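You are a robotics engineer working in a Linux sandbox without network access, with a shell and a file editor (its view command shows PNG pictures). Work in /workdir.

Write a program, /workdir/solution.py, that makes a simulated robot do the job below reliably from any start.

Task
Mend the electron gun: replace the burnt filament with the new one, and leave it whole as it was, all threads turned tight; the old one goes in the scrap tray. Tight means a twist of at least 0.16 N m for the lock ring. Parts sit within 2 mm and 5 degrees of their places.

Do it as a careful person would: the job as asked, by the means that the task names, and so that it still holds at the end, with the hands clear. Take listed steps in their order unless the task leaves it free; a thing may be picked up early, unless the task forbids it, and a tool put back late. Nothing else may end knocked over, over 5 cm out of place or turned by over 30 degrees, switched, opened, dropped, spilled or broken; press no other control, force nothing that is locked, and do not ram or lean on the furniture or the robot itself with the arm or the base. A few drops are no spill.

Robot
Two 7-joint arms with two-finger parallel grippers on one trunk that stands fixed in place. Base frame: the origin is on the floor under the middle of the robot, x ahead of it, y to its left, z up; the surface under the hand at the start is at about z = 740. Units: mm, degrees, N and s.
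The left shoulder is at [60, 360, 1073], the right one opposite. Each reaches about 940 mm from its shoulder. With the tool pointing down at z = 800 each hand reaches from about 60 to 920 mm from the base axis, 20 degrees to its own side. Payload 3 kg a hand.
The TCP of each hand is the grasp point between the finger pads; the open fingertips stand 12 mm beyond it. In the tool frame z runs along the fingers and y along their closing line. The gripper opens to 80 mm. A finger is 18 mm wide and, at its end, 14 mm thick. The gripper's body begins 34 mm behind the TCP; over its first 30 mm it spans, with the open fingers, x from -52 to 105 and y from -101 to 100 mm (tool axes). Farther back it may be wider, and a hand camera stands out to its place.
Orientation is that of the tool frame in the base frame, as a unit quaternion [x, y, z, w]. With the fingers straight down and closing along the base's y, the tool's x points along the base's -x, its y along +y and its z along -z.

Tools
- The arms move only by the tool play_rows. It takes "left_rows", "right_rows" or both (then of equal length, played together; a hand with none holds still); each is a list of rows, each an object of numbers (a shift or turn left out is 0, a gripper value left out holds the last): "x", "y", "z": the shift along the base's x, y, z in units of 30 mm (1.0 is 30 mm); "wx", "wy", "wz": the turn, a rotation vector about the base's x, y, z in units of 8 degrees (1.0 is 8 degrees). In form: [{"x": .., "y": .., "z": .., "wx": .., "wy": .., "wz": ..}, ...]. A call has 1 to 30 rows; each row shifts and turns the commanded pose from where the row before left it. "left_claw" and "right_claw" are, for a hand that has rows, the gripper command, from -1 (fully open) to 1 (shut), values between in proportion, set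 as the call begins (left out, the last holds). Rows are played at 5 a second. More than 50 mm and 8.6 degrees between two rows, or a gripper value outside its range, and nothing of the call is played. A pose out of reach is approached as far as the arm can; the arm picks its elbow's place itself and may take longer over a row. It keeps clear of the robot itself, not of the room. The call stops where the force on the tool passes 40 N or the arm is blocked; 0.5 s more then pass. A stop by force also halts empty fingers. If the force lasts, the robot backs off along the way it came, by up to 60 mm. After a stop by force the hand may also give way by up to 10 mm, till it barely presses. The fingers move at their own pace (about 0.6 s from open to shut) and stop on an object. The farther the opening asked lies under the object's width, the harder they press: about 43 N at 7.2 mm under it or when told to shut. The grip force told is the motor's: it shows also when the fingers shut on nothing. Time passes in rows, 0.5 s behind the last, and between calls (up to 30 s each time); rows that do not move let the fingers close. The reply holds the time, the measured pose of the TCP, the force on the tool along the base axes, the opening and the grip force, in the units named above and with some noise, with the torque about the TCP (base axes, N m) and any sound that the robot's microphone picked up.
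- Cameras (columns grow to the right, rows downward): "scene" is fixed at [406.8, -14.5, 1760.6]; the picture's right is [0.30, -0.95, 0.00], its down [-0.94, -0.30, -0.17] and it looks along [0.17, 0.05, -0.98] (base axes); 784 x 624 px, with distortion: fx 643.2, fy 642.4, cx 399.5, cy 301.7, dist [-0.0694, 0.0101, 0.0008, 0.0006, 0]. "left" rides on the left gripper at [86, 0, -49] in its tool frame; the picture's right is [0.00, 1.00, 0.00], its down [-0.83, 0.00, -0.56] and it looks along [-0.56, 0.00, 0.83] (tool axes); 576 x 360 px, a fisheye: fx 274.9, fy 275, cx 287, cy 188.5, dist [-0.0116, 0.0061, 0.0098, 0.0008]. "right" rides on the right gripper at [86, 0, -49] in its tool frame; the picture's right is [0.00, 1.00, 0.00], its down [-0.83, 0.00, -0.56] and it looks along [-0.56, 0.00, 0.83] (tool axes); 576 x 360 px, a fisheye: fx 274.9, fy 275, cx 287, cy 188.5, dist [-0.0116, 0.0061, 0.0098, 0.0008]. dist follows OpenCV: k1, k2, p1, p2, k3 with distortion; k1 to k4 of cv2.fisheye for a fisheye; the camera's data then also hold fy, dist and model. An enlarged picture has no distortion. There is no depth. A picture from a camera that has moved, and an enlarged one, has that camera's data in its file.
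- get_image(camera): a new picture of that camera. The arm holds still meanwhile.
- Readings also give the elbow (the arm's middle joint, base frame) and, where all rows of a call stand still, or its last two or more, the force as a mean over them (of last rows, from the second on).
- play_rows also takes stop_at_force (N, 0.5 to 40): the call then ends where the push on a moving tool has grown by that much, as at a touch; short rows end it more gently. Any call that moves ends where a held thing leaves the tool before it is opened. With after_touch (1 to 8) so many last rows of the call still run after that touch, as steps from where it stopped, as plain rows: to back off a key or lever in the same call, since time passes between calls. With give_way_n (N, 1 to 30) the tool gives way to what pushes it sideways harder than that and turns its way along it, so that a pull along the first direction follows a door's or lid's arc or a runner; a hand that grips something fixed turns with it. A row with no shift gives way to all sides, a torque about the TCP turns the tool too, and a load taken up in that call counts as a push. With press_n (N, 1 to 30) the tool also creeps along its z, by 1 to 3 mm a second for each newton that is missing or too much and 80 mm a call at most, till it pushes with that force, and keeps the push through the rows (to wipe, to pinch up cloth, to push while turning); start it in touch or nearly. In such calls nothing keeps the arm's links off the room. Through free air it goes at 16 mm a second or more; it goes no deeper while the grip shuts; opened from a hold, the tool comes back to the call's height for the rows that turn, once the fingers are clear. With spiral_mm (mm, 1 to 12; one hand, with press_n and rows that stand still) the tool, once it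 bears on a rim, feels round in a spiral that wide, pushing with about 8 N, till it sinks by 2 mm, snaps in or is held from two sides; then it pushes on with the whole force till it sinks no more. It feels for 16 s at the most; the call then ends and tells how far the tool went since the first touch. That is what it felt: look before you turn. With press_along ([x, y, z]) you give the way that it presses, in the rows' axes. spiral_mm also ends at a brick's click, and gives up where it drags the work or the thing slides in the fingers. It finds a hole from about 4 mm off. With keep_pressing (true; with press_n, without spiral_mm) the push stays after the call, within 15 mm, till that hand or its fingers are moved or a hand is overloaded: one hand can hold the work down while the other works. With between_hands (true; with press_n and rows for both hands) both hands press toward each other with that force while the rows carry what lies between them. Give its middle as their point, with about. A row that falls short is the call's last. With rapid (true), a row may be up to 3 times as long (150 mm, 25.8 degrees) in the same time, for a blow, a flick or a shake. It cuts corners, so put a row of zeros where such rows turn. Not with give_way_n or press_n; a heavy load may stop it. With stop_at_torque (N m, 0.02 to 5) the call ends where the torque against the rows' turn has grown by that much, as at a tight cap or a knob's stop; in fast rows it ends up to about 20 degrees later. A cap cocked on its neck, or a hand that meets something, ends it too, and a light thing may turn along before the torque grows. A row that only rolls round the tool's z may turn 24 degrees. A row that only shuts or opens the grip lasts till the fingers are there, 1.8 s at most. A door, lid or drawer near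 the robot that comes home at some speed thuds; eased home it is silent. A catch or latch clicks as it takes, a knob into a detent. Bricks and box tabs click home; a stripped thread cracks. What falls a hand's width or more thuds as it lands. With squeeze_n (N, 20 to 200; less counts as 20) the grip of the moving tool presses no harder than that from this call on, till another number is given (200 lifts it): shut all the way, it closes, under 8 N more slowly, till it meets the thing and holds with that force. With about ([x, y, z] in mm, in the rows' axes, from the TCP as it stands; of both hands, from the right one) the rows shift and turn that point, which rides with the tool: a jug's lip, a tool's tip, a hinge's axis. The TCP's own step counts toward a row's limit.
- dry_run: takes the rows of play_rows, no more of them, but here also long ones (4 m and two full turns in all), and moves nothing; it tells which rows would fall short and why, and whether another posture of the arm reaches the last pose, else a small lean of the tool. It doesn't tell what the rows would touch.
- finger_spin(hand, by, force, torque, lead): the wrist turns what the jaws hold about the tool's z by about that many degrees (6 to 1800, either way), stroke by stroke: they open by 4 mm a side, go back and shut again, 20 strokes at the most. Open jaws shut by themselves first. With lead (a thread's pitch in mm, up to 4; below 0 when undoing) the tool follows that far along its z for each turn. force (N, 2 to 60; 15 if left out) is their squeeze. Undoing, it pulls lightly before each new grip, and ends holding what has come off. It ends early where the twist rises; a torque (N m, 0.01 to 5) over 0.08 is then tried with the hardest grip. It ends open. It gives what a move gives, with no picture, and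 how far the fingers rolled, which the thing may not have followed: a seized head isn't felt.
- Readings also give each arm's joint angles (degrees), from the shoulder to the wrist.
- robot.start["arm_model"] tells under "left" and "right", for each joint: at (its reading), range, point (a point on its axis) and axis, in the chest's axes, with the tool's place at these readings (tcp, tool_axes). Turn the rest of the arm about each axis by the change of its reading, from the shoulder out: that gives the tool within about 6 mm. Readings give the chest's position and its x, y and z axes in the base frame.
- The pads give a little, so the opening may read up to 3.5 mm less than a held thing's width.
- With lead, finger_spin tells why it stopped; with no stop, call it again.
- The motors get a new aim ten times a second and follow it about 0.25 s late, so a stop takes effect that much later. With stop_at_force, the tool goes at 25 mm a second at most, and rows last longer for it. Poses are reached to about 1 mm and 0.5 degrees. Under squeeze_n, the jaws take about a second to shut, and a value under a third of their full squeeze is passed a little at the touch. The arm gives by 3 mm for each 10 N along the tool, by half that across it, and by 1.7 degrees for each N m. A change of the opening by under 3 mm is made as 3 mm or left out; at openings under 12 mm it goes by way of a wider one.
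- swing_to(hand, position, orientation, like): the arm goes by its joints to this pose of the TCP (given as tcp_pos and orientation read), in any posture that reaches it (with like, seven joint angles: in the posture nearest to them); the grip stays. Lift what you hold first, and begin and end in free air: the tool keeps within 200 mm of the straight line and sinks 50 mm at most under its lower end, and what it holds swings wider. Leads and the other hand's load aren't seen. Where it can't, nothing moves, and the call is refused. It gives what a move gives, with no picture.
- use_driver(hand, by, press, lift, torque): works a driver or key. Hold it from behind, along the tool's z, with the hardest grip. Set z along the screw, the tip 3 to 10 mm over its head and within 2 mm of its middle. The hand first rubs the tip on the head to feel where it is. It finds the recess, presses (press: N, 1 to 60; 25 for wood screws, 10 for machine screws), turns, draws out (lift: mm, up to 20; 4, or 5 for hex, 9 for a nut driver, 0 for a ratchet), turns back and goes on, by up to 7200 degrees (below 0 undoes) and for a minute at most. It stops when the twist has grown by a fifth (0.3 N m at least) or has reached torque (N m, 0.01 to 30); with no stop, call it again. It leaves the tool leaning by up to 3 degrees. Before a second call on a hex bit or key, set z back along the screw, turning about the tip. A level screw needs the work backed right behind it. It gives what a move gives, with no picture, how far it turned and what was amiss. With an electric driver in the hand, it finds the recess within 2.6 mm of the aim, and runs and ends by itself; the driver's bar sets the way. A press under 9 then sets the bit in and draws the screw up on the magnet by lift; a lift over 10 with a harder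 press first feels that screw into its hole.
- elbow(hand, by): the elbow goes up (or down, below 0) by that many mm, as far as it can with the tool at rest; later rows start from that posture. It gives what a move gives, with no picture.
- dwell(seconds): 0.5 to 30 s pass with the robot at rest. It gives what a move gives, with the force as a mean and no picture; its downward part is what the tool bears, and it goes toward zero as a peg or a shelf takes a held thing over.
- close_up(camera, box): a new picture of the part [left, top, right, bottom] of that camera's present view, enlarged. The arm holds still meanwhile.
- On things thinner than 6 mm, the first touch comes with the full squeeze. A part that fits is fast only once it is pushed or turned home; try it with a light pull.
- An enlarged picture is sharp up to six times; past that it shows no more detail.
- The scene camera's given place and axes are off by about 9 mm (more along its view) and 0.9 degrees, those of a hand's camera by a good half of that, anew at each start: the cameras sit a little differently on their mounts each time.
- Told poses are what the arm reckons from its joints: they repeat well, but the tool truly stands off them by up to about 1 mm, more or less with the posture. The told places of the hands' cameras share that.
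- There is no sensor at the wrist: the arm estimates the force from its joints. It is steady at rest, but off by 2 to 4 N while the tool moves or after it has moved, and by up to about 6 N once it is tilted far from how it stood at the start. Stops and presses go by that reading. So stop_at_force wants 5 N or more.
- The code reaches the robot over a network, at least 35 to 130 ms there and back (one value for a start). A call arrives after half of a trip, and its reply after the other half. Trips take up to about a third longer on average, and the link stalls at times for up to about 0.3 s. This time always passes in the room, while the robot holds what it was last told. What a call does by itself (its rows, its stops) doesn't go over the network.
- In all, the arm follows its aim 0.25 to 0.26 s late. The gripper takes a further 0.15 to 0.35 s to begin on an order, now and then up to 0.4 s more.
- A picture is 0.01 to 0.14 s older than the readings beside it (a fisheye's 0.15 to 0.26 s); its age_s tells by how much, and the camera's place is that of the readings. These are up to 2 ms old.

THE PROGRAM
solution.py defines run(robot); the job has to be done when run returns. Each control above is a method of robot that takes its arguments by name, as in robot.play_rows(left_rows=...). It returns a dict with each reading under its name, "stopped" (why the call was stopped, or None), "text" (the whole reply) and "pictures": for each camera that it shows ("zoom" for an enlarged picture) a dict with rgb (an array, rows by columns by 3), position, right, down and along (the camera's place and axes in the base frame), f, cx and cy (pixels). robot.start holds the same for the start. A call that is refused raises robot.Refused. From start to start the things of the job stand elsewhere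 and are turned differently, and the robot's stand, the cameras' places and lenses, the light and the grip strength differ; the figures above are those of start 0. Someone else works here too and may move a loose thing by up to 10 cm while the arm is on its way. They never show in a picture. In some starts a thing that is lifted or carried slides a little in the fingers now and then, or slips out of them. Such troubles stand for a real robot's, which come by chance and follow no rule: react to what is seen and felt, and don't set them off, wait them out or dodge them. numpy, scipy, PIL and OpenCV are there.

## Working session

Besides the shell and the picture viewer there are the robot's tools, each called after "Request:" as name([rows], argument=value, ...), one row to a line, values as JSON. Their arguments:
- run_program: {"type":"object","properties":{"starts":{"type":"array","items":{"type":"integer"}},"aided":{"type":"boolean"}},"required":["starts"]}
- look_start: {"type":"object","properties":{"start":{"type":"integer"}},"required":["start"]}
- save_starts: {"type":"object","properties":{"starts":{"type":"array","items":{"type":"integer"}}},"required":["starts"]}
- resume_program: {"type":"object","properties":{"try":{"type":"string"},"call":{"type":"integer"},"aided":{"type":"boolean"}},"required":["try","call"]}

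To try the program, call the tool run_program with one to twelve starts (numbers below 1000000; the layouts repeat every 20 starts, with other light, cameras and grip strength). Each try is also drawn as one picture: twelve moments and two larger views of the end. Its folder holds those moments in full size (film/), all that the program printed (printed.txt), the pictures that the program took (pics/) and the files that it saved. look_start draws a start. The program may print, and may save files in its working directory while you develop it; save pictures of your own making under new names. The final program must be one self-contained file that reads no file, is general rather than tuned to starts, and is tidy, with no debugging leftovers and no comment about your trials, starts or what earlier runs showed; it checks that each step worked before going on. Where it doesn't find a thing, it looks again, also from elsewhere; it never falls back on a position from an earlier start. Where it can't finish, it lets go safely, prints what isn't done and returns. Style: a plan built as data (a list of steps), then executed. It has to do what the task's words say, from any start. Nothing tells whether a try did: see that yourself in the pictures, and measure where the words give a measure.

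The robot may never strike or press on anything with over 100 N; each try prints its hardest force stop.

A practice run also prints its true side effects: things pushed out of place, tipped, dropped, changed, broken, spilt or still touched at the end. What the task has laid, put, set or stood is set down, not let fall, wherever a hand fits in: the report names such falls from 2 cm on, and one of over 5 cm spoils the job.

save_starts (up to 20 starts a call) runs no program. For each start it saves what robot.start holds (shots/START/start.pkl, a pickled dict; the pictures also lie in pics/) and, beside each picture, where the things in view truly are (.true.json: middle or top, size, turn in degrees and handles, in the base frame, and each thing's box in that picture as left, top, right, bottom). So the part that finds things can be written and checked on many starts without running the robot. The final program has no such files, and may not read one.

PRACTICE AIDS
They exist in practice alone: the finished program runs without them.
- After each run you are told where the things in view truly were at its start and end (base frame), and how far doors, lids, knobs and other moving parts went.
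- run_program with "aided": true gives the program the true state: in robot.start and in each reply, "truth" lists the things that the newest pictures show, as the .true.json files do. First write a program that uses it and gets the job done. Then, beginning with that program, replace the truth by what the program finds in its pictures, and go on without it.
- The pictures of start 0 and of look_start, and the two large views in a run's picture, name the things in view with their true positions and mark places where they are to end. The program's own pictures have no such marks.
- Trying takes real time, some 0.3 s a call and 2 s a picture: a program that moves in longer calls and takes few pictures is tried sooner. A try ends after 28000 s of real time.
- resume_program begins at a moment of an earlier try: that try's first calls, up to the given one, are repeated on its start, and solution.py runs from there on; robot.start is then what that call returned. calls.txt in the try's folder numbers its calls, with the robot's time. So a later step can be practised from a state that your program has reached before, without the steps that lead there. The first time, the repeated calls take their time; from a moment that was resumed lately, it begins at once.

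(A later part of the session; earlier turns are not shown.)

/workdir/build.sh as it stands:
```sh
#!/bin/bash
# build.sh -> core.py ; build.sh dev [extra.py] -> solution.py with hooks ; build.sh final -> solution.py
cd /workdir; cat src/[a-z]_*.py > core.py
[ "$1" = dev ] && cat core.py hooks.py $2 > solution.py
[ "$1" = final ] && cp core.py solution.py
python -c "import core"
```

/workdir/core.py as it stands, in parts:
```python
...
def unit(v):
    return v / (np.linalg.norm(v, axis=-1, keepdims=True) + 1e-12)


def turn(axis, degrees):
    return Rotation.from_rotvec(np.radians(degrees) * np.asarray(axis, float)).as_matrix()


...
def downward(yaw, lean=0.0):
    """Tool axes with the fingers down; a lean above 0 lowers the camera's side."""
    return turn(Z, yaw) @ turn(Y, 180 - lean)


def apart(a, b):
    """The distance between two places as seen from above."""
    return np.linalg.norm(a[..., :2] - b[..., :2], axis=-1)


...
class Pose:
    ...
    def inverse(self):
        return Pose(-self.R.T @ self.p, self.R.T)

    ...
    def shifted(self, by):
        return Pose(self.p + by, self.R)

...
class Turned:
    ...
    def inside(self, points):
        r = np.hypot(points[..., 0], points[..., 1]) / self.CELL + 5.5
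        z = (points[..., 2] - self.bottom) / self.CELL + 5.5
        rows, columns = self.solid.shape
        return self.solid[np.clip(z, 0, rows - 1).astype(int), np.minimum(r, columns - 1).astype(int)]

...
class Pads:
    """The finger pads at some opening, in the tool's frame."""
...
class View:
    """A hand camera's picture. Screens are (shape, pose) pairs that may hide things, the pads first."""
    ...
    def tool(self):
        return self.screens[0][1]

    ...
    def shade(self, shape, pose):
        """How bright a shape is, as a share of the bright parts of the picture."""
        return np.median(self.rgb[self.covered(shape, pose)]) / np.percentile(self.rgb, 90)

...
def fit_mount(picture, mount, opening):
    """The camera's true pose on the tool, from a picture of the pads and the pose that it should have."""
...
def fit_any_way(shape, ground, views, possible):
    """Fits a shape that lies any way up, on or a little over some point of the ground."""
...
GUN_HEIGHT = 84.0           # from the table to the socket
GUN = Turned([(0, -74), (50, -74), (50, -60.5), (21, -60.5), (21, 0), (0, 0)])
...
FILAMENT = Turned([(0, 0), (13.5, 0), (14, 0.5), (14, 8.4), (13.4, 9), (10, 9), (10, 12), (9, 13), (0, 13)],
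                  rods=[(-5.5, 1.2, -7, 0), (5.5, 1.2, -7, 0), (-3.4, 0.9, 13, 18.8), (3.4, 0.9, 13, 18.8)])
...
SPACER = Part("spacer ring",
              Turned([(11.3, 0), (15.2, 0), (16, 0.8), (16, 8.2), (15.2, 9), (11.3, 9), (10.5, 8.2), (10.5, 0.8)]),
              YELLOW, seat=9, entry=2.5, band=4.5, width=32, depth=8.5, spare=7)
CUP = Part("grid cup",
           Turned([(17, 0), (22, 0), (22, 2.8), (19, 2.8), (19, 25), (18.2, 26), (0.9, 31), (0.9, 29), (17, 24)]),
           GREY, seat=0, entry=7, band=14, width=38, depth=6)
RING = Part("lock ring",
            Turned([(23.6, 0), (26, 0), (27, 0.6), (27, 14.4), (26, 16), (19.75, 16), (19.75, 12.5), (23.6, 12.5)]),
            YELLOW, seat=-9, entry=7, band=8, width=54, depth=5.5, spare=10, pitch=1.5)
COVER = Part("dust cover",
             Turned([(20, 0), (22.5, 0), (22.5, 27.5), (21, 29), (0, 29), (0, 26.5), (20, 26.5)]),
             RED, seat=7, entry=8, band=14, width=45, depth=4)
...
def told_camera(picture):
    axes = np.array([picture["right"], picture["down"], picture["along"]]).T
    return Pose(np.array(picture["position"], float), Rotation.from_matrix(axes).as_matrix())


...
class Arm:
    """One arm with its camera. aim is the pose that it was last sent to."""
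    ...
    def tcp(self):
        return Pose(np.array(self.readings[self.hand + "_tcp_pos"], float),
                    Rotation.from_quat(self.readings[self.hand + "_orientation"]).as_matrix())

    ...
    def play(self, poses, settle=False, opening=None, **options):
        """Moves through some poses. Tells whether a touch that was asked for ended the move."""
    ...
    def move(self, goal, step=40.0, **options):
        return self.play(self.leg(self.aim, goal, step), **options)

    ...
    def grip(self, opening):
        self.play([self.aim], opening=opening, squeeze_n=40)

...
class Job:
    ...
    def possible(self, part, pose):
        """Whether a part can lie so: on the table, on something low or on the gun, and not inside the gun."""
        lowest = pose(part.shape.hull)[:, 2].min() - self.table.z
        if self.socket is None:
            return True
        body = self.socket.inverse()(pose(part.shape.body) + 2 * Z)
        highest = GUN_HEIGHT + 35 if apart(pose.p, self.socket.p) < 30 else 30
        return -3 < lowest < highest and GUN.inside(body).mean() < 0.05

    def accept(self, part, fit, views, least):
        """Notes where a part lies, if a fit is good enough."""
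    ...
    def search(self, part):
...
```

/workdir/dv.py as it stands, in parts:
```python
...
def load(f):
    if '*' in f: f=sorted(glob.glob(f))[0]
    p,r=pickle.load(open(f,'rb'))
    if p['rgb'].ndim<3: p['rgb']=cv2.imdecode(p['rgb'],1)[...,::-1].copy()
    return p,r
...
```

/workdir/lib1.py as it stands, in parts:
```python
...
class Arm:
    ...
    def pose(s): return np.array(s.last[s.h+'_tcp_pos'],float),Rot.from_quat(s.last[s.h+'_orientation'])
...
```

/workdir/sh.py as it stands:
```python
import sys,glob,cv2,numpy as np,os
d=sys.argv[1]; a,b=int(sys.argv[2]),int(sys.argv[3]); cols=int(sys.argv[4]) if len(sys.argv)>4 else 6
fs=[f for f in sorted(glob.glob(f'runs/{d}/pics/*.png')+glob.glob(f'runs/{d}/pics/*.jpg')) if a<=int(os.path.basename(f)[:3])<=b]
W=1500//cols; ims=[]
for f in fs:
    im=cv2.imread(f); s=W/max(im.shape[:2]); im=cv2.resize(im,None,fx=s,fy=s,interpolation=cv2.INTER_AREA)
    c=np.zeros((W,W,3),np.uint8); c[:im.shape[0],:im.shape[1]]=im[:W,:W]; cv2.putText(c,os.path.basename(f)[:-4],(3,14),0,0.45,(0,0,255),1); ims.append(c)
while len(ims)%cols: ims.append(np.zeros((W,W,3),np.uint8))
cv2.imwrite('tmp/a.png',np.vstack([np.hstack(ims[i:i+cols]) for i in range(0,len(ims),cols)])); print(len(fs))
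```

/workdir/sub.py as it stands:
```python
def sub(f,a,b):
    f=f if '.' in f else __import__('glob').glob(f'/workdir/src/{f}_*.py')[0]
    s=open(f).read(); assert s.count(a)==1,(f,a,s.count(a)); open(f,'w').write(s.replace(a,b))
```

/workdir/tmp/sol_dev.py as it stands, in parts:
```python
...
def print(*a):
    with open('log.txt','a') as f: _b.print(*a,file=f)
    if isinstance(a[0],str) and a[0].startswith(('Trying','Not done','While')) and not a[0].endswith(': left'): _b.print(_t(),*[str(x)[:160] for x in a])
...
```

Request:
run_program(starts=[90104,91205,92306,93407,94508,95609,96710,97811,98916,99017,100118,101219])

```text
start 90104: the program ran to its end; ended at 543 s after 273 calls; force stops 0; side effects: none; picture: runs/040_start90104/film.png
truly, at the start (base frame, mm): new filament middle [560.0, -46.0, 753.0], turned -161.0 degrees; dust cover middle [720.0, 100.0, 846.0], turned -90.0 degrees; lock ring middle [720.0, 100.0, 823.0], turned -90.0 degrees; gun scrap top [763.0, -189.0, 744.0], turned -57.0 degrees; filament holder middle [702.0, -49.0, 747.0], turned -87.0 degrees; scrap tray middle [763.0, -189.0, 753.0], turned -57.0 degrees
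truly, at the end (base frame, mm): new filament middle [720.0, 100.0, 830.0], turned -90.0 degrees; dust cover middle [720.0, 98.0, 846.0], turned -90.0 degrees; lock ring middle [720.0, 100.0, 823.0], turned 122.0 degrees; burnt filament middle [766.0, -190.0, 757.0], turned -147.0 degrees; gun scrap top [763.0, -189.0, 744.0], turned -57.0 degrees
Done: find the gun, the scrap tray and the new filament
Done: take off the dust cover
Done: unscrew the lock ring and take it off
Done: take off the grid cup
Done: take off the spacer ring
Done: put the burnt filament in the scrap tray
Done: find the holes of the socket
Done: plug in the new filament
Done: put back the spacer ring
Done: put back the grid cup
Done: put back the lock ring
Done: turn the lock ring tight
Done: put back the dust cover
Done: take the hands clear

start 91205: the program ran to its end; ended at 546 s after 268 calls; force stops 0; side effects: none; picture: runs/040_start91205/film.png
truly, at the start (base frame, mm): new filament middle [663.0, -177.0, 753.0], turned 25.0 degrees; dust cover middle [670.0, 150.0, 846.0], turned -90.0 degrees; lock ring middle [670.0, 150.0, 823.0], turned -90.0 degrees; gun scrap top [706.0, 6.0, 744.0], turned -13.0 degrees
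truly, at the end (base frame, mm): new filament middle [670.0, 150.0, 830.0], turned 91.0 degrees; spacer ring middle [670.0, 150.0, 838.0], turned -90.0 degrees; grid cup middle [670.0, 150.0, 839.0], turned -94.0 degrees; dust cover middle [670.0, 150.0, 845.0], turned -90.0 degrees; lock ring middle [670.0, 150.0, 823.0], turned 21.0 degrees; burnt filament middle [709.0, 5.0, 757.0], turned -91.0 degrees; gun scrap top [706.0, 6.0, 744.0], turned -13.0 degrees
Done: find the gun, the scrap tray and the new filament
Done: take off the dust cover
Done: unscrew the lock ring and take it off
Done: take off the grid cup
Done: take off the spacer ring
Done: put the burnt filament in the scrap tray
Done: find the holes of the socket
Done: plug in the new filament
Done: put back the spacer ring
Done: put back the grid cup
Done: put back the lock ring
Done: turn the lock ring tight
Done: put back the dust cover
Done: take the hands clear

start 92306: the program ran to its end; ended at 492 s after 247 calls; force stops 0; side effects: none; picture: runs/040_start92306/film.png
truly, at the start (base frame, mm): new filament middle [427.0, -126.0, 753.0], turned -91.0 degrees; dust cover middle [570.0, 0.0, 846.0], turned -90.0 degrees; lock ring middle [570.0, 0.0, 823.0], turned -90.0 degrees; gun scrap top [695.0, -143.0, 744.0], turned 0.0 degrees; filament holder middle [535.0, -205.0, 747.0], turned -90.0 degrees; scrap tray middle [695.0, -143.0, 753.0], turned 0.0 degrees
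truly, at the end (base frame, mm): new filament middle [570.0, 0.0, 830.0], turned -89.0 degrees; dust cover middle [570.0, 0.0, 846.0], turned -90.0 degrees; lock ring middle [570.0, 0.0, 823.0], turned -35.0 degrees; burnt filament middle [700.0, -142.0, 757.0], turned 148.0 degrees; gun scrap top [695.0, -143.0, 744.0], turned 0.0 degrees
Done: find the gun, the scrap tray and the new filament
Done: take off the dust cover
Done: unscrew the lock ring and take it off
Done: take off the grid cup
Done: take off the spacer ring
Done: put the burnt filament in the scrap tray
Done: find the holes of the socket
Done: plug in the new filament
Done: put back the spacer ring
Done: put back the grid cup
Done: put back the lock ring
Done: turn the lock ring tight
Done: put back the dust cover
Done: take the hands clear

start 93407: the program ran to its end; ended at 521 s after 268 calls; force stops 0; side effects: none; picture: runs/040_start93407/film.png
truly, at the start (base frame, mm): new filament middle [518.0, -134.0, 753.0], turned 5.0 degrees; dust cover middle [570.0, 100.0, 846.0], turned -90.0 degrees; lock ring middle [570.0, 100.0, 823.0], turned -90.0 degrees; gun scrap top [617.0, -191.0, 744.0], turned -83.0 degrees; scrap tray middle [617.0, -191.0, 753.0], turned -83.0 degrees; leaflet middle [824.0, 171.0, 873.0], turned -101.0 degrees; filament holder middle [522.0, -76.0, 747.0], turned -90.0 degrees
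truly, at the end (base frame, mm): new filament middle [570.0, 100.0, 830.0], turned 90.0 degrees; dust cover middle [569.0, 100.0, 846.0], turned -90.0 degrees; lock ring middle [570.0, 100.0, 823.0], turned -55.0 degrees; burnt filament middle [619.0, -191.0, 757.0], turned 149.0 degrees; gun scrap top [617.0, -191.0, 744.0], turned -83.0 degrees
Done: find the gun, the scrap tray and the new filament
Done: take off the dust cover
Done: unscrew the lock ring and take it off
Done: take off the grid cup
Done: take off the spacer ring
Done: put the burnt filament in the scrap tray
Done: find the holes of the socket
Done: plug in the new filament
Done: put back the spacer ring
Done: put back the grid cup
Done: put back the lock ring
Done: turn the lock ring tight
Done: put back the dust cover
Done: take the hands clear

start 94508: the program ran to its end; ended at 514 s after 247 calls; force stops 0; side effects: none; picture: runs/040_start94508/film.png
truly, at the start (base frame, mm): new filament middle [535.0, 48.0, 753.0], turned -13.0 degrees; dust cover middle [570.0, 150.0, 846.0], turned -90.0 degrees; lock ring middle [570.0, 150.0, 823.0], turned -90.0 degrees; gun scrap top [633.0, -42.0, 744.0], turned 114.0 degrees; scrap tray middle [633.0, -42.0, 753.0], turned 114.0 degrees; filament holder middle [485.0, -73.0, 747.0], turned -69.0 degrees; leaflet middle [826.0, 64.0, 873.0], turned -88.0 degrees
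truly, at the end (base frame, mm): new filament middle [570.0, 150.0, 830.0], turned 88.0 degrees; dust cover middle [570.0, 150.0, 845.0], turned -90.0 degrees; lock ring middle [570.0, 150.0, 823.0], turned 45.0 degrees; burnt filament middle [635.0, -44.0, 757.0], turned 149.0 degrees; gun scrap top [633.0, -42.0, 744.0], turned 114.0 degrees
Done: find the gun, the scrap tray and the new filament
Done: take off the dust cover
Done: unscrew the lock ring and take it off
Done: take off the grid cup
Done: take off the spacer ring
Done: put the burnt filament in the scrap tray
Done: find the holes of the socket
Done: plug in the new filament
Done: put back the spacer ring
Done: put back the grid cup
Done: put back the lock ring
Done: turn the lock ring tight
Done: put back the dust cover
Done: take the hands clear

start 95609: the program ran to its end; ended at 502 s after 244 calls; force stops 0; side effects: none; picture: runs/040_start95609/film.png
truly, at the start (base frame, mm): new filament middle [607.0, -104.0, 753.0], turned 143.0 degrees; dust cover middle [620.0, 0.0, 846.0], turned -90.0 degrees; lock ring middle [620.0, 0.0, 823.0], turned -90.0 degrees; gun scrap top [765.0, -261.0, 744.0], turned -110.0 degrees; leaflet middle [852.0, 53.0, 873.0], turned -87.0 degrees; filament holder middle [575.0, -248.0, 747.0], turned -121.0 degrees; scrap tray middle [765.0, -261.0, 753.0], turned -110.0 degrees
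truly, at the end (base frame, mm): new filament middle [620.0, 0.0, 830.0], turned 92.0 degrees; dust cover middle [620.0, 0.0, 846.0], turned -90.0 degrees; lock ring middle [620.0, 0.0, 823.0], turned 75.0 degrees; burnt filament middle [769.0, -261.0, 757.0], turned 179.0 degrees; gun scrap top [765.0, -261.0, 744.0], turned -110.0 degrees
Done: find the gun, the scrap tray and the new filament
Done: take off the dust cover
Done: unscrew the lock ring and take it off
Done: take off the grid cup
Done: take off the spacer ring
Done: put the burnt filament in the scrap tray
Done: find the holes of the socket
Done: plug in the new filament
Done: put back the spacer ring
Done: put back the grid cup
Done: put back the lock ring
Done: turn the lock ring tight
Done: put back the dust cover
Done: take the hands clear

start 96710: the program ran to its end; ended at 579 s after 285 calls; force stops 0; side effects: none; picture: runs/040_start96710/film.png
truly, at the start (base frame, mm): new filament middle [605.0, -54.0, 751.0], turned 5.0 degrees; dust cover middle [720.0, 50.0, 846.0], turned -90.0 degrees; lock ring middle [720.0, 50.0, 823.0], turned -90.0 degrees; gun scrap top [841.0, -196.0, 744.0], turned -70.0 degrees; filament holder middle [648.0, -108.0, 747.0], turned -129.0 degrees; scrap tray middle [841.0, -196.0, 753.0], turned -70.0 degrees
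truly, at the end (base frame, mm): new filament middle [720.0, 50.0, 830.0], turned 90.0 degrees; dust cover middle [720.0, 50.0, 846.0], turned -90.0 degrees; lock ring middle [720.0, 50.0, 823.0], turned 12.0 degrees; burnt filament middle [844.0, -197.0, 757.0], turned -134.0 degrees; gun scrap top [841.0, -196.0, 744.0], turned -70.0 degrees
Done: find the gun, the scrap tray and the new filament
Done: take off the dust cover
Done: unscrew the lock ring and take it off
Done: take off the grid cup
Done: take off the spacer ring
Done: put the burnt filament in the scrap tray
Done: find the holes of the socket
Done: plug in the new filament
Done: put back the spacer ring
Done: put back the grid cup
Done: put back the lock ring
Done: turn the lock ring tight
Done: put back the dust cover
Done: take the hands clear

start 97811: the program ran to its end; ended at 1086 s after 438 calls; force stops 0; side effects: none; picture: runs/040_start97811/film.png
truly, at the start (base frame, mm): new filament middle [689.0, -199.0, 753.0], turned -83.0 degrees; dust cover middle [670.0, 100.0, 846.0], turned -90.0 degrees; lock ring middle [670.0, 100.0, 823.0], turned -90.0 degrees; gun scrap top [793.0, -86.0, 744.0], turned -86.0 degrees; filament holder middle [603.0, -141.0, 747.0], turned -68.0 degrees; scrap tray middle [793.0, -86.0, 753.0], turned -86.0 degrees
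truly, at the end (base frame, mm): new filament middle [670.0, 101.0, 830.0], turned -90.0 degrees; spacer ring middle [670.0, 101.0, 838.0], turned -91.0 degrees; grid cup middle [670.0, 101.0, 840.0], turned -91.0 degrees; dust cover middle [670.0, 101.0, 846.0], turned -91.0 degrees; lock ring middle [670.0, 100.0, 823.0], turned -8.0 degrees; burnt filament middle [793.0, -85.0, 757.0], turned 150.0 degrees; gun scrap top [793.0, -86.0, 744.0], turned -86.0 degrees
Done: find the gun, the scrap tray and the new filament
Done: take off the dust cover
Done: unscrew the lock ring and take it off
Done: take off the grid cup
Done: take off the spacer ring
Done: put the burnt filament in the scrap tray
Done: find the holes of the socket
Trying to plug in the new filament: swing_to was refused: it found no way there; nothing moved
Done: plug in the new filament
Done: put back the spacer ring
Done: put back the grid cup
Done: put back the lock ring
Done: turn the lock ring tight
Done: put back the dust cover
Done: take the hands clear

start 98916: the program ran to its end; ended at 570 s after 289 calls; force stops 0; side effects: none; picture: runs/040_start98916/film.png
truly, at the start (base frame, mm): new filament middle [631.0, 66.0, 753.0], turned -87.0 degrees; dust cover middle [620.0, 200.0, 846.0], turned -90.0 degrees; lock ring middle [620.0, 200.0, 823.0], turned -90.0 degrees; gun scrap top [765.0, -37.0, 744.0], turned -83.0 degrees; scrap tray middle [765.0, -37.0, 753.0], turned -83.0 degrees; filament holder middle [562.0, -20.0, 747.0], turned -88.0 degrees
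truly, at the end (base frame, mm): new filament middle [620.0, 200.0, 830.0], turned -89.0 degrees; dust cover middle [620.0, 200.0, 846.0], turned -90.0 degrees; lock ring middle [620.0, 200.0, 823.0], turned -1.0 degrees; burnt filament middle [766.0, -38.0, 757.0], turned -148.0 degrees; gun scrap top [765.0, -37.0, 744.0], turned -83.0 degrees
Done: find the gun, the scrap tray and the new filament
Done: take off the dust cover
Done: unscrew the lock ring and take it off
Done: take off the grid cup
Done: take off the spacer ring
Done: put the burnt filament in the scrap tray
Done: find the holes of the socket
Done: plug in the new filament
Done: put back the spacer ring
Done: put back the grid cup
Trying to put back the lock ring: stopped in row 4 (left hand): the held thing left the tool; the commanded pose is now the measured one
Done: put back the lock ring
Done: turn the lock ring tight
Done: put back the dust cover
Done: take the hands clear

start 99017: the program ran to its end; ended at 502 s after 249 calls; force stops 0; side effects: none; picture: runs/040_start99017/film.png
truly, at the start (base frame, mm): new filament middle [429.0, 64.0, 753.0], turned 138.0 degrees; dust cover middle [570.0, 100.0, 846.0], turned -90.0 degrees; lock ring middle [570.0, 100.0, 823.0], turned -90.0 degrees; gun scrap top [635.0, -85.0, 744.0], turned -96.0 degrees; filament holder middle [492.0, -101.0, 747.0], turned -83.0 degrees; scrap tray middle [635.0, -85.0, 753.0], turned -96.0 degrees; leaflet middle [861.0, -3.0, 873.0], turned -97.0 degrees
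truly, at the end (base frame, mm): new filament middle [570.0, 101.0, 830.0], turned -91.0 degrees; dust cover middle [570.0, 100.0, 846.0], turned -89.0 degrees; lock ring middle [570.0, 100.0, 823.0], turned -46.0 degrees; burnt filament middle [638.0, -85.0, 757.0], turned 149.0 degrees; gun scrap top [635.0, -85.0, 744.0], turned -96.0 degrees
Done: find the gun, the scrap tray and the new filament
Done: take off the dust cover
Done: unscrew the lock ring and take it off
Done: take off the grid cup
Done: take off the spacer ring
Done: put the burnt filament in the scrap tray
Done: find the holes of the socket
Done: plug in the new filament
Done: put back the spacer ring
Done: put back the grid cup
Done: put back the lock ring
Done: turn the lock ring tight
Done: put back the dust cover
Done: take the hands clear

start 100118: the program ran to its end; ended at 501 s after 248 calls; force stops 0; side effects: none; picture: runs/040_start100118/film.png
truly, at the start (base frame, mm): new filament middle [581.0, -27.0, 753.0], turned -45.0 degrees; dust cover middle [570.0, 100.0, 846.0], turned -90.0 degrees; lock ring middle [570.0, 100.0, 823.0], turned -90.0 degrees; gun scrap top [641.0, -143.0, 744.0], turned -91.0 degrees; filament holder middle [525.0, -135.0, 747.0], turned -83.0 degrees; scrap tray middle [641.0, -143.0, 753.0], turned -91.0 degrees; leaflet middle [797.0, 204.0, 873.0], turned -83.0 degrees
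truly, at the end (base frame, mm): new filament middle [570.0, 100.0, 830.0], turned -90.0 degrees; dust cover middle [570.0, 100.0, 846.0], turned -90.0 degrees; lock ring middle [570.0, 100.0, 823.0], turned -57.0 degrees; burnt filament middle [644.0, -143.0, 757.0], turned 149.0 degrees; gun scrap top [641.0, -143.0, 744.0], turned -91.0 degrees
Done: find the gun, the scrap tray and the new filament
Done: take off the dust cover
Done: unscrew the lock ring and take it off
Done: take off the grid cup
Done: take off the spacer ring
Done: put the burnt filament in the scrap tray
Done: find the holes of the socket
Done: plug in the new filament
Done: put back the spacer ring
Done: put back the grid cup
Done: put back the lock ring
Done: turn the lock ring tight
Done: put back the dust cover
Done: take the hands clear

start 101219: the program ran to its end; ended at 564 s after 269 calls; force stops 0; side effects: none; picture: runs/040_start101219/film.png
truly, at the start (base frame, mm): new filament middle [398.0, -32.0, 753.0], turned 36.0 degrees; dust cover middle [570.0, 100.0, 846.0], turned -90.0 degrees; lock ring middle [570.0, 100.0, 823.0], turned -90.0 degrees; gun scrap top [731.0, -105.0, 744.0], turned -71.0 degrees; filament holder middle [555.0, -94.0, 747.0], turned -78.0 degrees; scrap tray middle [731.0, -105.0, 753.0], turned -71.0 degrees; leaflet middle [808.0, 223.0, 873.0], turned -103.0 degrees
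truly, at the end (base frame, mm): new filament middle [570.0, 101.0, 830.0], turned 91.0 degrees; dust cover middle [570.0, 100.0, 845.0], turned -90.0 degrees; lock ring middle [570.0, 100.0, 823.0], turned 74.0 degrees; burnt filament middle [732.0, -107.0, 757.0], turned 135.0 degrees; gun scrap top [731.0, -105.0, 744.0], turned -71.0 degrees
Done: find the gun, the scrap tray and the new filament
Done: take off the dust cover
Done: unscrew the lock ring and take it off
Done: take off the grid cup
Trying to take off the spacer ring: stopped in row 11 (right hand): the held thing left the tool; the commanded pose is now the measured one
Done: take off the spacer ring
Done: put the burnt filament in the scrap tray
Done: find the holes of the socket
Done: plug in the new filament
Done: put back the spacer ring
Done: put back the grid cup
Done: put back the lock ring
Done: turn the lock ring tight
Done: put back the dust cover
Done: take the hands clear
```

```bash
cd /workdir; cat > solution.py <<'EOF'
def run(robot):
    r = robot.get_image(camera="scene")
    for t in r.get("truth", []):
        print({k: v for k, v in t.items() if k not in ("box", "handles", "size")})
EOF
ls runs/040_start97811/pics | grep -v json | tr '\n' ' '; python sh.py 040_start97811 145 385 10
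```

```text
000_left.png 000_right.png 000_scene.png 007_zoom.png 009_zoom.png 012_left.png 015_left.png 020_zoom.png 022_zoom.png 024_right.png 028_right.png 032_zoom.png 035_zoom.png 043_zoom.png 051_zoom.png 055_zoom.png 065_zoom.png 077_zoom.png 084_zoom.png 087_zoom.png 095_zoom.png 102_zoom.png 105_zoom.png 113_zoom.png 120_zoom.png 123_zoom.png 126_zoom.png 134_zoom.png 137_right.png 144_zoom.png 147_right.png 150_zoom.png 153_zoom.png 157_zoom.png 160_zoom.png 163_zoom.png 169_left.png 172_left.png 176_right.png 180_right.png 183_zoom.png 187_zoom.png 190_zoom.png 198_zoom.png 204_zoom.png 207_zoom.png 211_zoom.png 216_left.png 219_left.png 224_right.png 227_right.png 231_zoom.png 234_zoom.png 240_zoom.png 243_zoom.png 251_zoom.png 255_zoom.png 260_left.png 263_left.png 267_right.png 270_right.png 274_zoom.png 277_zoom.png 280_zoom.png 284_zoom.png 288_zoom.png 292_zoom.png 295_zoom.png 300_zoom.png 304_zoom.png 308_zoom.png 312_zoom.png 316_zoom.png 319_zoom.png 324_zoom.png 327_zoom.png 331_zoom.png 335_zoom.png 339_zoom.png 342_zoom.png 348_zoom.png 351_zoom.png 356_zoom.png 360_zoom.png 363_zoom.png 366_zoom.png 373_zoom.png 377_zoom.png 384_zoom.png 387_zoom.png 394_zoom.png 397_zoom.png 404_zoom.png 407_zoom.png 414_zoom.png 418_zoom.png 425_zoom.png 428_zoom.png 435_zoom.png 438_zoom.png 445_zoom.png 448_zoom.png 458_zoom.png 461_zoom.png 468_zoom.png 472_zoom.png 479_zoom.png 59
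```

Request:
resume_program(try="040_start90104", call=273, aided=true)

```text
start 90104: the program ran to its end; ended at 543 s after 1 calls; force stops 0; side effects: none; picture: runs/041_start90104/film.png
truly, at the start (base frame, mm): new filament middle [560.0, -46.0, 753.0], turned -161.0 degrees; dust cover middle [720.0, 100.0, 846.0], turned -90.0 degrees; lock ring middle [720.0, 100.0, 823.0], turned -90.0 degrees; gun scrap top [763.0, -189.0, 744.0], turned -57.0 degrees; filament holder middle [702.0, -49.0, 747.0], turned -87.0 degrees; scrap tray middle [763.0, -189.0, 753.0], turned -57.0 degrees
truly, at the end (base frame, mm): new filament middle [720.0, 100.0, 830.0], turned -90.0 degrees; dust cover middle [720.0, 98.0, 846.0], turned -90.0 degrees; lock ring middle [720.0, 100.0, 823.0], turned 122.0 degrees; burnt filament middle [766.0, -190.0, 757.0], turned -147.0 degrees; gun scrap top [763.0, -189.0, 744.0], turned -57.0 degrees
{'name': 'new filament', 'centre': [720.0, 100.0, 830.0], 'yaw': -90.0, 'tilt': 0, 'foot_top_z': [817.0, 843.0]}
{'name': 'dust cover', 'centre': [720.0, 98.0, 846.0], 'yaw': -90.0, 'tilt': 0, 'foot_top_z': [831.0, 860.0]}
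{'name': 'lock ring', 'centre': [720.0, 100.0, 823.0], 'yaw': 122.0, 'tilt': 0, 'foot_top_z': [815.0, 831.0]}
{'name': 'burnt filament', 'centre': [766.0, -190.0, 757.0], 'yaw': -147.0, 'tilt': 0, 'foot_top_z': [744.0, 771.0]}
{'name': 'gun scrap', 'top': [763.0, -189.0, 744.0], 'yaw': -57.0}
```

View /workdir/tmp/a.png

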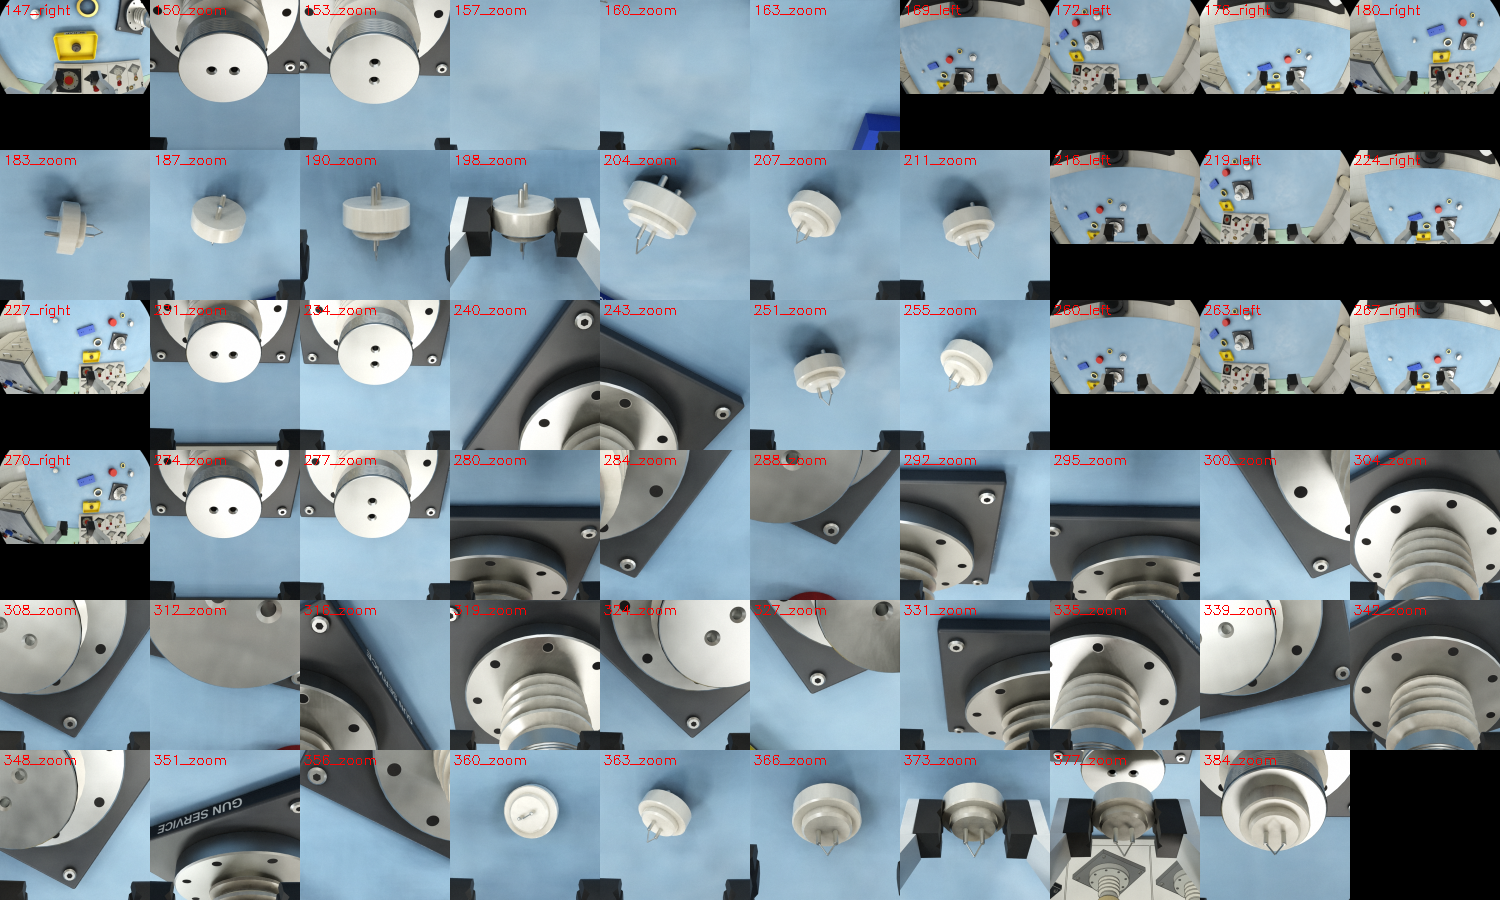

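```bash
cd /workdir; ./build.sh final; cat runs/040_start97811/pics/207_zoom.json | tr -d ' \n' | cut -c1-500; echo; cat > t30.py <<'EOF'
import json,sys,pickle
from core import *
np.set_printoptions(precision=2,suppress=True)
D='runs/040_start97811/pics/'
def pic(n):
    j=json.load(open(D+n+'.json')); j['rgb']=cv2.imread(D+n+'.png')[...,::-1].copy(); return j
l=pic('024_right'); 
# told mount from the task text
Rm=np.array([[0,1,0],[-0.83,0,-0.56],[-0.56,0,0.83]]).T
c0=told_camera(pic('000_right'))
tm=Pose(np.array([86.,0,-49]),Rotation.from_matrix(Rm).as_matrix())
print('c0',c0.p)
# the zoom's axes differ from the lens's only if it is re-aimed
for n in ('020_zoom','022_zoom','207_zoom'): print(n,told_camera(pic(n)).p,told_camera(pic(n)).R.ravel())
EOF
python t30.py
```

```text
{"position":[540.5,-395.9,858.4],"right":[-1.0,-0.0032,-0.0023],"down":[-0.004,0.826,0.5638],"along":[0.0,0.5638,-0.826],"f":1019.8,"cx":255.9,"cy":172.9,"age_s":0.221}

c0 [ 459.4 -171.6 1094.4]
020_zoom [ 329.8  -70.5 1149.5] [ 0.    0.94  0.33  1.   -0.    0.    0.    0.33 -0.94]
022_zoom [ 329.8  -70.5 1149.4] [ 0.    0.94  0.33  1.   -0.    0.    0.    0.33 -0.94]
207_zoom [ 540.5 -395.9  858.4] [-1.   -0.    0.   -0.    0.83  0.56 -0.    0.56 -0.83]
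```

```bash
cd /workdir; cat > t30.py <<'EOF'
import json,sys,pickle
from core import *
np.set_printoptions(precision=2,suppress=True)
D='runs/040_start97811/pics/'
def pic(n):
    j=json.load(open(D+n+'.json')); j['rgb']=cv2.imread(D+n+'.png')[...,::-1].copy(); return j
tm=Pose(np.array([86.,0,-49]),Rotation.from_matrix(np.array([[0,1,0],[-0.83,0,-0.56],[-0.56,0,0.83]]).T).as_matrix())
def view(n,mount,op=42):
    p=pic(n); tool=told_camera(p)@tm.inverse(); return View(p,tool@mount,[(Pads(op),tool)])
mount=tm
for n,o in (('020_zoom',44),('022_zoom',30)):
    v=view(n,tm,o); f=fit_mount(v.picture,v.tool.inverse()@v.camera,o); print('mount',f.pose.p,round(f.share,2))
mount=f.pose
def tri(views):
    A=np.zeros((3,3));b=np.zeros(3)
    for v in views:
        c=np.array(v.rgb.shape[1::-1])/2; d=unit(v.camera.R@np.r_[(c-v.centre)/v.focal,1]); M=np.eye(3)-np.outer(d,d); A+=M;b+=M@v.camera.p
    return np.linalg.solve(A,b)
if __name__=='__main__':
  for pair in (('183_zoom','187_zoom'),('207_zoom','211_zoom'),('251_zoom','255_zoom'),('360_zoom','363_zoom')):
    vs=[view(n,mount) for n in pair]; pt=tri(vs); g=pt-Z*(FILAMENT.middle[2]+6)
    for poss in (lambda p:True, lambda p:-3<p(FILAMENT.hull)[:,2].min()-740<30):
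        f=fit_any_way(FILAMENT,g,vs,poss)
        print(pair,'ground',g,'mid',f.pose(FILAMENT.middle),'tilt %.0f share %.2f low %.1f'%(f.pose.tilt,f.share,f.pose(FILAMENT.hull)[:,2].min()),'shade',[round(v.shade(FILAMENT,f.pose),2) for v in vs])
EOF
python t30.py
```

```text
mount [ 91.49  -3.85 -55.18] 0.74
mount [ 91.49  -3.63 -55.  ] 0.71
('183_zoom', '187_zoom') ground [ 665.74 -263.47  744.27] mid [ 669.62 -265.52  756.  ] tilt 90 share 0.57 low 742.1 shade [np.float64(0.81), np.float64(0.81)]
('183_zoom', '187_zoom') ground [ 665.74 -263.47  744.27] mid [ 669.62 -265.52  756.  ] tilt 90 share 0.57 low 742.1 shade [np.float64(0.81), np.float64(0.81)]
('207_zoom', '211_zoom') ground [ 540.15 -309.2   745.33] mid [ 546.69 -311.66  753.49] tilt 30 share 0.61 low 738.9 shade [np.float64(0.98), np.float64(0.87)]
('207_zoom', '211_zoom') ground [ 540.15 -309.2   745.33] mid [ 546.69 -311.66  753.49] tilt 30 share 0.61 low 738.9 shade [np.float64(0.98), np.float64(0.87)]
('251_zoom', '255_zoom') ground [ 540.27 -309.05  745.54] mid [ 545.69 -311.2   752.45] tilt 30 share 0.62 low 737.8 shade [np.float64(0.86), np.float64(0.97)]
('251_zoom', '255_zoom') ground [ 540.27 -309.05  745.54] mid [ 545.69 -311.2   752.45] tilt 30 share 0.62 low 737.8 shade [np.float64(0.86), np.float64(0.97)]
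('360_zoom', '363_zoom') ground [ 540.11 -309.47  745.16] mid [ 546.7  -312.4   753.96] tilt 30 share 0.62 low 738.9 shade [np.float64(1.1), np.float64(0.97)]
('360_zoom', '363_zoom') ground [ 540.11 -309.47  745.16] mid [ 546.7  -312.4   753.96] tilt 30 share 0.62 low 738.9 shade [np.float64(1.1), np.float64(0.97)]
```

```bash
cd /workdir; python - <<'EOF'
import re,glob,numpy as np
from core import *
np.set_printoptions(precision=1,suppress=True)
tz=[];low={}
for f in glob.glob('runs/03[6-9]_*/log.txt')+glob.glob('runs/025_*/log.txt'):
    L=open(f).read()
    m=re.findall(r'tray w\d+ \[([^\]]*)\]',L); z=float(m[-1].split()[2]); tz.append(z-740)
    for name,p,t in re.findall(r'saw w\d+ x\d (\w+ \w+) \[([^\]]*)\] tilt ([\d.]+)',L):
        p=np.array(p.split(),float);t=float(t)
        sh={'new filament':FILAMENT,'burnt filament':FILAMENT,'spacer ring':SPACER.shape,'grid cup':CUP.shape,'lock ring':RING.shape,'dust cover':COVER.shape}[name]
        if p[2]<775:
            worst=min(p[2]+((sh.hull-sh.middle)@(turn(Y,t)@turn(Z,s))[2]).min() for s in (0,90))
            body=p[2]+((sh.body-sh.middle)@turn(Y,t)[2]).min()
            low.setdefault((name,'tilted' if 10<t<170 else 'upright'),[]).append((worst-z,body-z))
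print('table z error',np.percentile(tz,[0,5,50,95,100]))
for k,v in sorted(low.items()): v=np.array(v); print(k,len(v),'hull, worst spin',np.percentile(v[:,0],[0,5,50]),'body',np.percentile(v[:,1],[0,5,50]))
print()
for f in glob.glob('runs/03[6-9]_*/log.txt')+glob.glob('runs/025_*/log.txt'):
    for l in open(f):
        m=re.search(r'NO w\d+ x(\d).*share ([\d.]+)',l)
        if m and float(m[2])>0.33: print(f[5:-8],l.strip()[:110])
EOF
```

```text
table z error [-1.3 -1.2 -0.2  0.5  0.7]
('burnt filament', 'tilted') 9 hull, worst spin [-2.7 -2.5  0.8] body [-0.7 -0.4  3.2]
('burnt filament', 'upright') 68 hull, worst spin [0.1 0.4 4.3] body [ 7.   7.4 11.3]
('dust cover', 'upright') 123 hull, worst spin [-1.4 -0.9 -0.4] body [-1.4 -0.9 -0.4]
('grid cup', 'tilted') 2 hull, worst spin [-0.1 -0.1  0.4] body [-0.1 -0.1  0.4]
('grid cup', 'upright') 138 hull, worst spin [-1.9 -0.7 -0.2] body [-1.9 -0.7 -0.2]
('lock ring', 'tilted') 2 hull, worst spin [1.3 1.3 1.7] body [1.3 1.3 1.7]
('lock ring', 'upright') 128 hull, worst spin [-1.  -0.3  0.4] body [-1.  -0.3  0.4]
('new filament', 'tilted') 70 hull, worst spin [-3.4 -2.7 -1.8] body [-1.2 -0.7  0.2]
('new filament', 'upright') 103 hull, worst spin [-0.7 -0.1  0.5] body [6.  6.9 7.5]
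('spacer ring', 'upright') 130 hull, worst spin [-1.6 -0.7 -0.3] body [-1.6 -0.7 -0.3]

039_start75805 385.5   NO w42 x1 new filament [ 478.4 -135.2  751.7] tilt 103.7 share 0.35 spin -44 shade 0.92
025_start111 296.5   NO w35 x1 new filament [669.9 100.3 830.4] tilt 0.1 share 0.37 spin -90 shade 0.90
```

```bash
cd /workdir; cat > tmp/e.py <<'EOF'
from sub import sub
sub('g','''        lowest = pose(part.shape.hull)[:, 2].min() - self.table.z
        if self.socket is None:
            return True
        body = self.socket.inverse()(pose(part.shape.body) + 2 * Z)
        highest = GUN_HEIGHT + 35 if apart(pose.p, self.socket.p) < 30 else 30
        return -3 < lowest < highest and GUN.inside(body).mean() < 0.05
''','''        if self.socket is None:
            return True
        body = pose(part.shape.body)
        highest = GUN_HEIGHT + 35 if apart(pose.p, self.socket.p) < 30 else 30
        return (-4 < body[:, 2].min() - self.table.z < highest
                and GUN.inside(self.socket.inverse()(body + 2 * Z)).mean() < 0.05)
''')
EOF
PYTHONPATH=. python tmp/e.py; ./build.sh
cat core.py - > solution.py <<'EOF'

def run(robot):
    np.set_printoptions(precision=1,suppress=True)
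    r=dict(robot.start); r.update(robot.get_image(camera="left"))
    a=Arm.__new__(Arm); a.robot,a.hand,a.readings,a.side=robot,"left",r,1
    a.shoulder=np.array([60,360,1073.]); a.aim=a.tcp
    c=Pose(np.array([720,100,849.]),downward(0))
    a.move(Pose(np.array([600,200,1000.]),downward(0))); a.move(c.shifted(Z*60),opening=60)
    for d in (0,180,90,270,25,205,35,215,45,225,135,315):
        u=turn(Z,d)@X
        a.move(c,10); a.grip(0)
        a.play([c.shifted(u*k) for k in np.arange(0.3,3.4,0.3)],settle=True)
        p,f=a.tcp.p-c.p,np.array(r["left_force"])
        a.grip(60); a.move(c.shifted(Z*50))
        t={x['name']:x for x in robot.get_image(camera="left")["truth"]}
        print(d,'tcp',p,'f',f,{k[:5]:(np.array(v['centre'])-[720,100,0],v['tilt']) for k,v in t.items() if k in('dust cover','grid cup')})
EOF
```

```text
(no output)
```

Request:
resume_program(try="040_start90104", call=273, aided=true)

```text
start 90104: the program ran to its end; ended at 652 s after 75 calls; force stops 0; side effects: none; picture: runs/042_start90104/film.png
truly, at the start (base frame, mm): new filament middle [560.0, -46.0, 753.0], turned -161.0 degrees; dust cover middle [720.0, 100.0, 846.0], turned -90.0 degrees; lock ring middle [720.0, 100.0, 823.0], turned -90.0 degrees; gun scrap top [763.0, -189.0, 744.0], turned -57.0 degrees; filament holder middle [702.0, -49.0, 747.0], turned -87.0 degrees; scrap tray middle [763.0, -189.0, 753.0], turned -57.0 degrees
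truly, at the end (base frame, mm): dust cover middle [721.0, 98.0, 846.0], turned -91.0 degrees; lock ring middle [720.0, 100.0, 823.0], turned 122.0 degrees; burnt filament middle [766.0, -190.0, 757.0], turned -147.0 degrees; gun scrap top [763.0, -189.0, 744.0], turned -57.0 degrees; filament holder middle [702.0, -49.0, 747.0], turned -87.0 degrees; leaflet middle [985.0, 92.0, 873.0], turned -86.0 degrees; scrap tray middle [763.0, -189.0, 753.0], turned -57.0 degrees
0 tcp [ 2.6 -0.1 -0.2] f [-4.3 -0.2  0.8] {'dust ': (array([  2.,   0., 846.]), 0)}
180 tcp [-2.7  0.6  0.3] f [ 1.1 -1.4  3. ] {'dust ': (array([ -1.,   0., 846.]), 0)}
90 tcp [-0.3  2.2 -0.6] f [-0.5 -2.  -0.1] {'dust ': (array([ -1.,   2., 846.]), 0)}
270 tcp [ 0.1 -2.   0.5] f [-0.4  2.9  0.9] {'dust ': (array([ -1.,  -2., 846.]), 0)}
25 tcp [2.9 1.  0.2] f [-3.3 -0.5  3.4] {'dust ': (array([  2.,   1., 846.]), 0)}
205 tcp [-2.8 -0.5 -0.2] f [-1.5 -1.4  0.2] {'dust ': (array([ -1.,   0., 846.]), 0)}
35 tcp [2.3 1.7 0.3] f [-0.3 -1.4  0.8] {'dust ': (array([  1.,   2., 846.]), 0)}
215 tcp [-2.7 -1.7  0. ] f [1.2 1.  0.8] {'dust ': (array([ -1.,  -2., 846.]), 0)}
45 tcp [2.5 1.5 0.3] f [-1.5 -0.3 -0.2] {'dust ': (array([  1.,   2., 846.]), 0)}
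225 tcp [-2.1 -1.8  0. ] f [-0.9  0.  -0.2] {'dust ': (array([ -1.,  -2., 846.]), 0)}
135 tcp [-1.2  1.2  0.4] f [ 6.6 -3.5  1.8] {'dust ': (array([ -2.,   1., 846.]), 0)}
315 tcp [ 2.3 -1.8  0.2] f [-2.6  2.2 -1.3] {'dust ': (array([  1.,  -2., 846.]), 0)}
```

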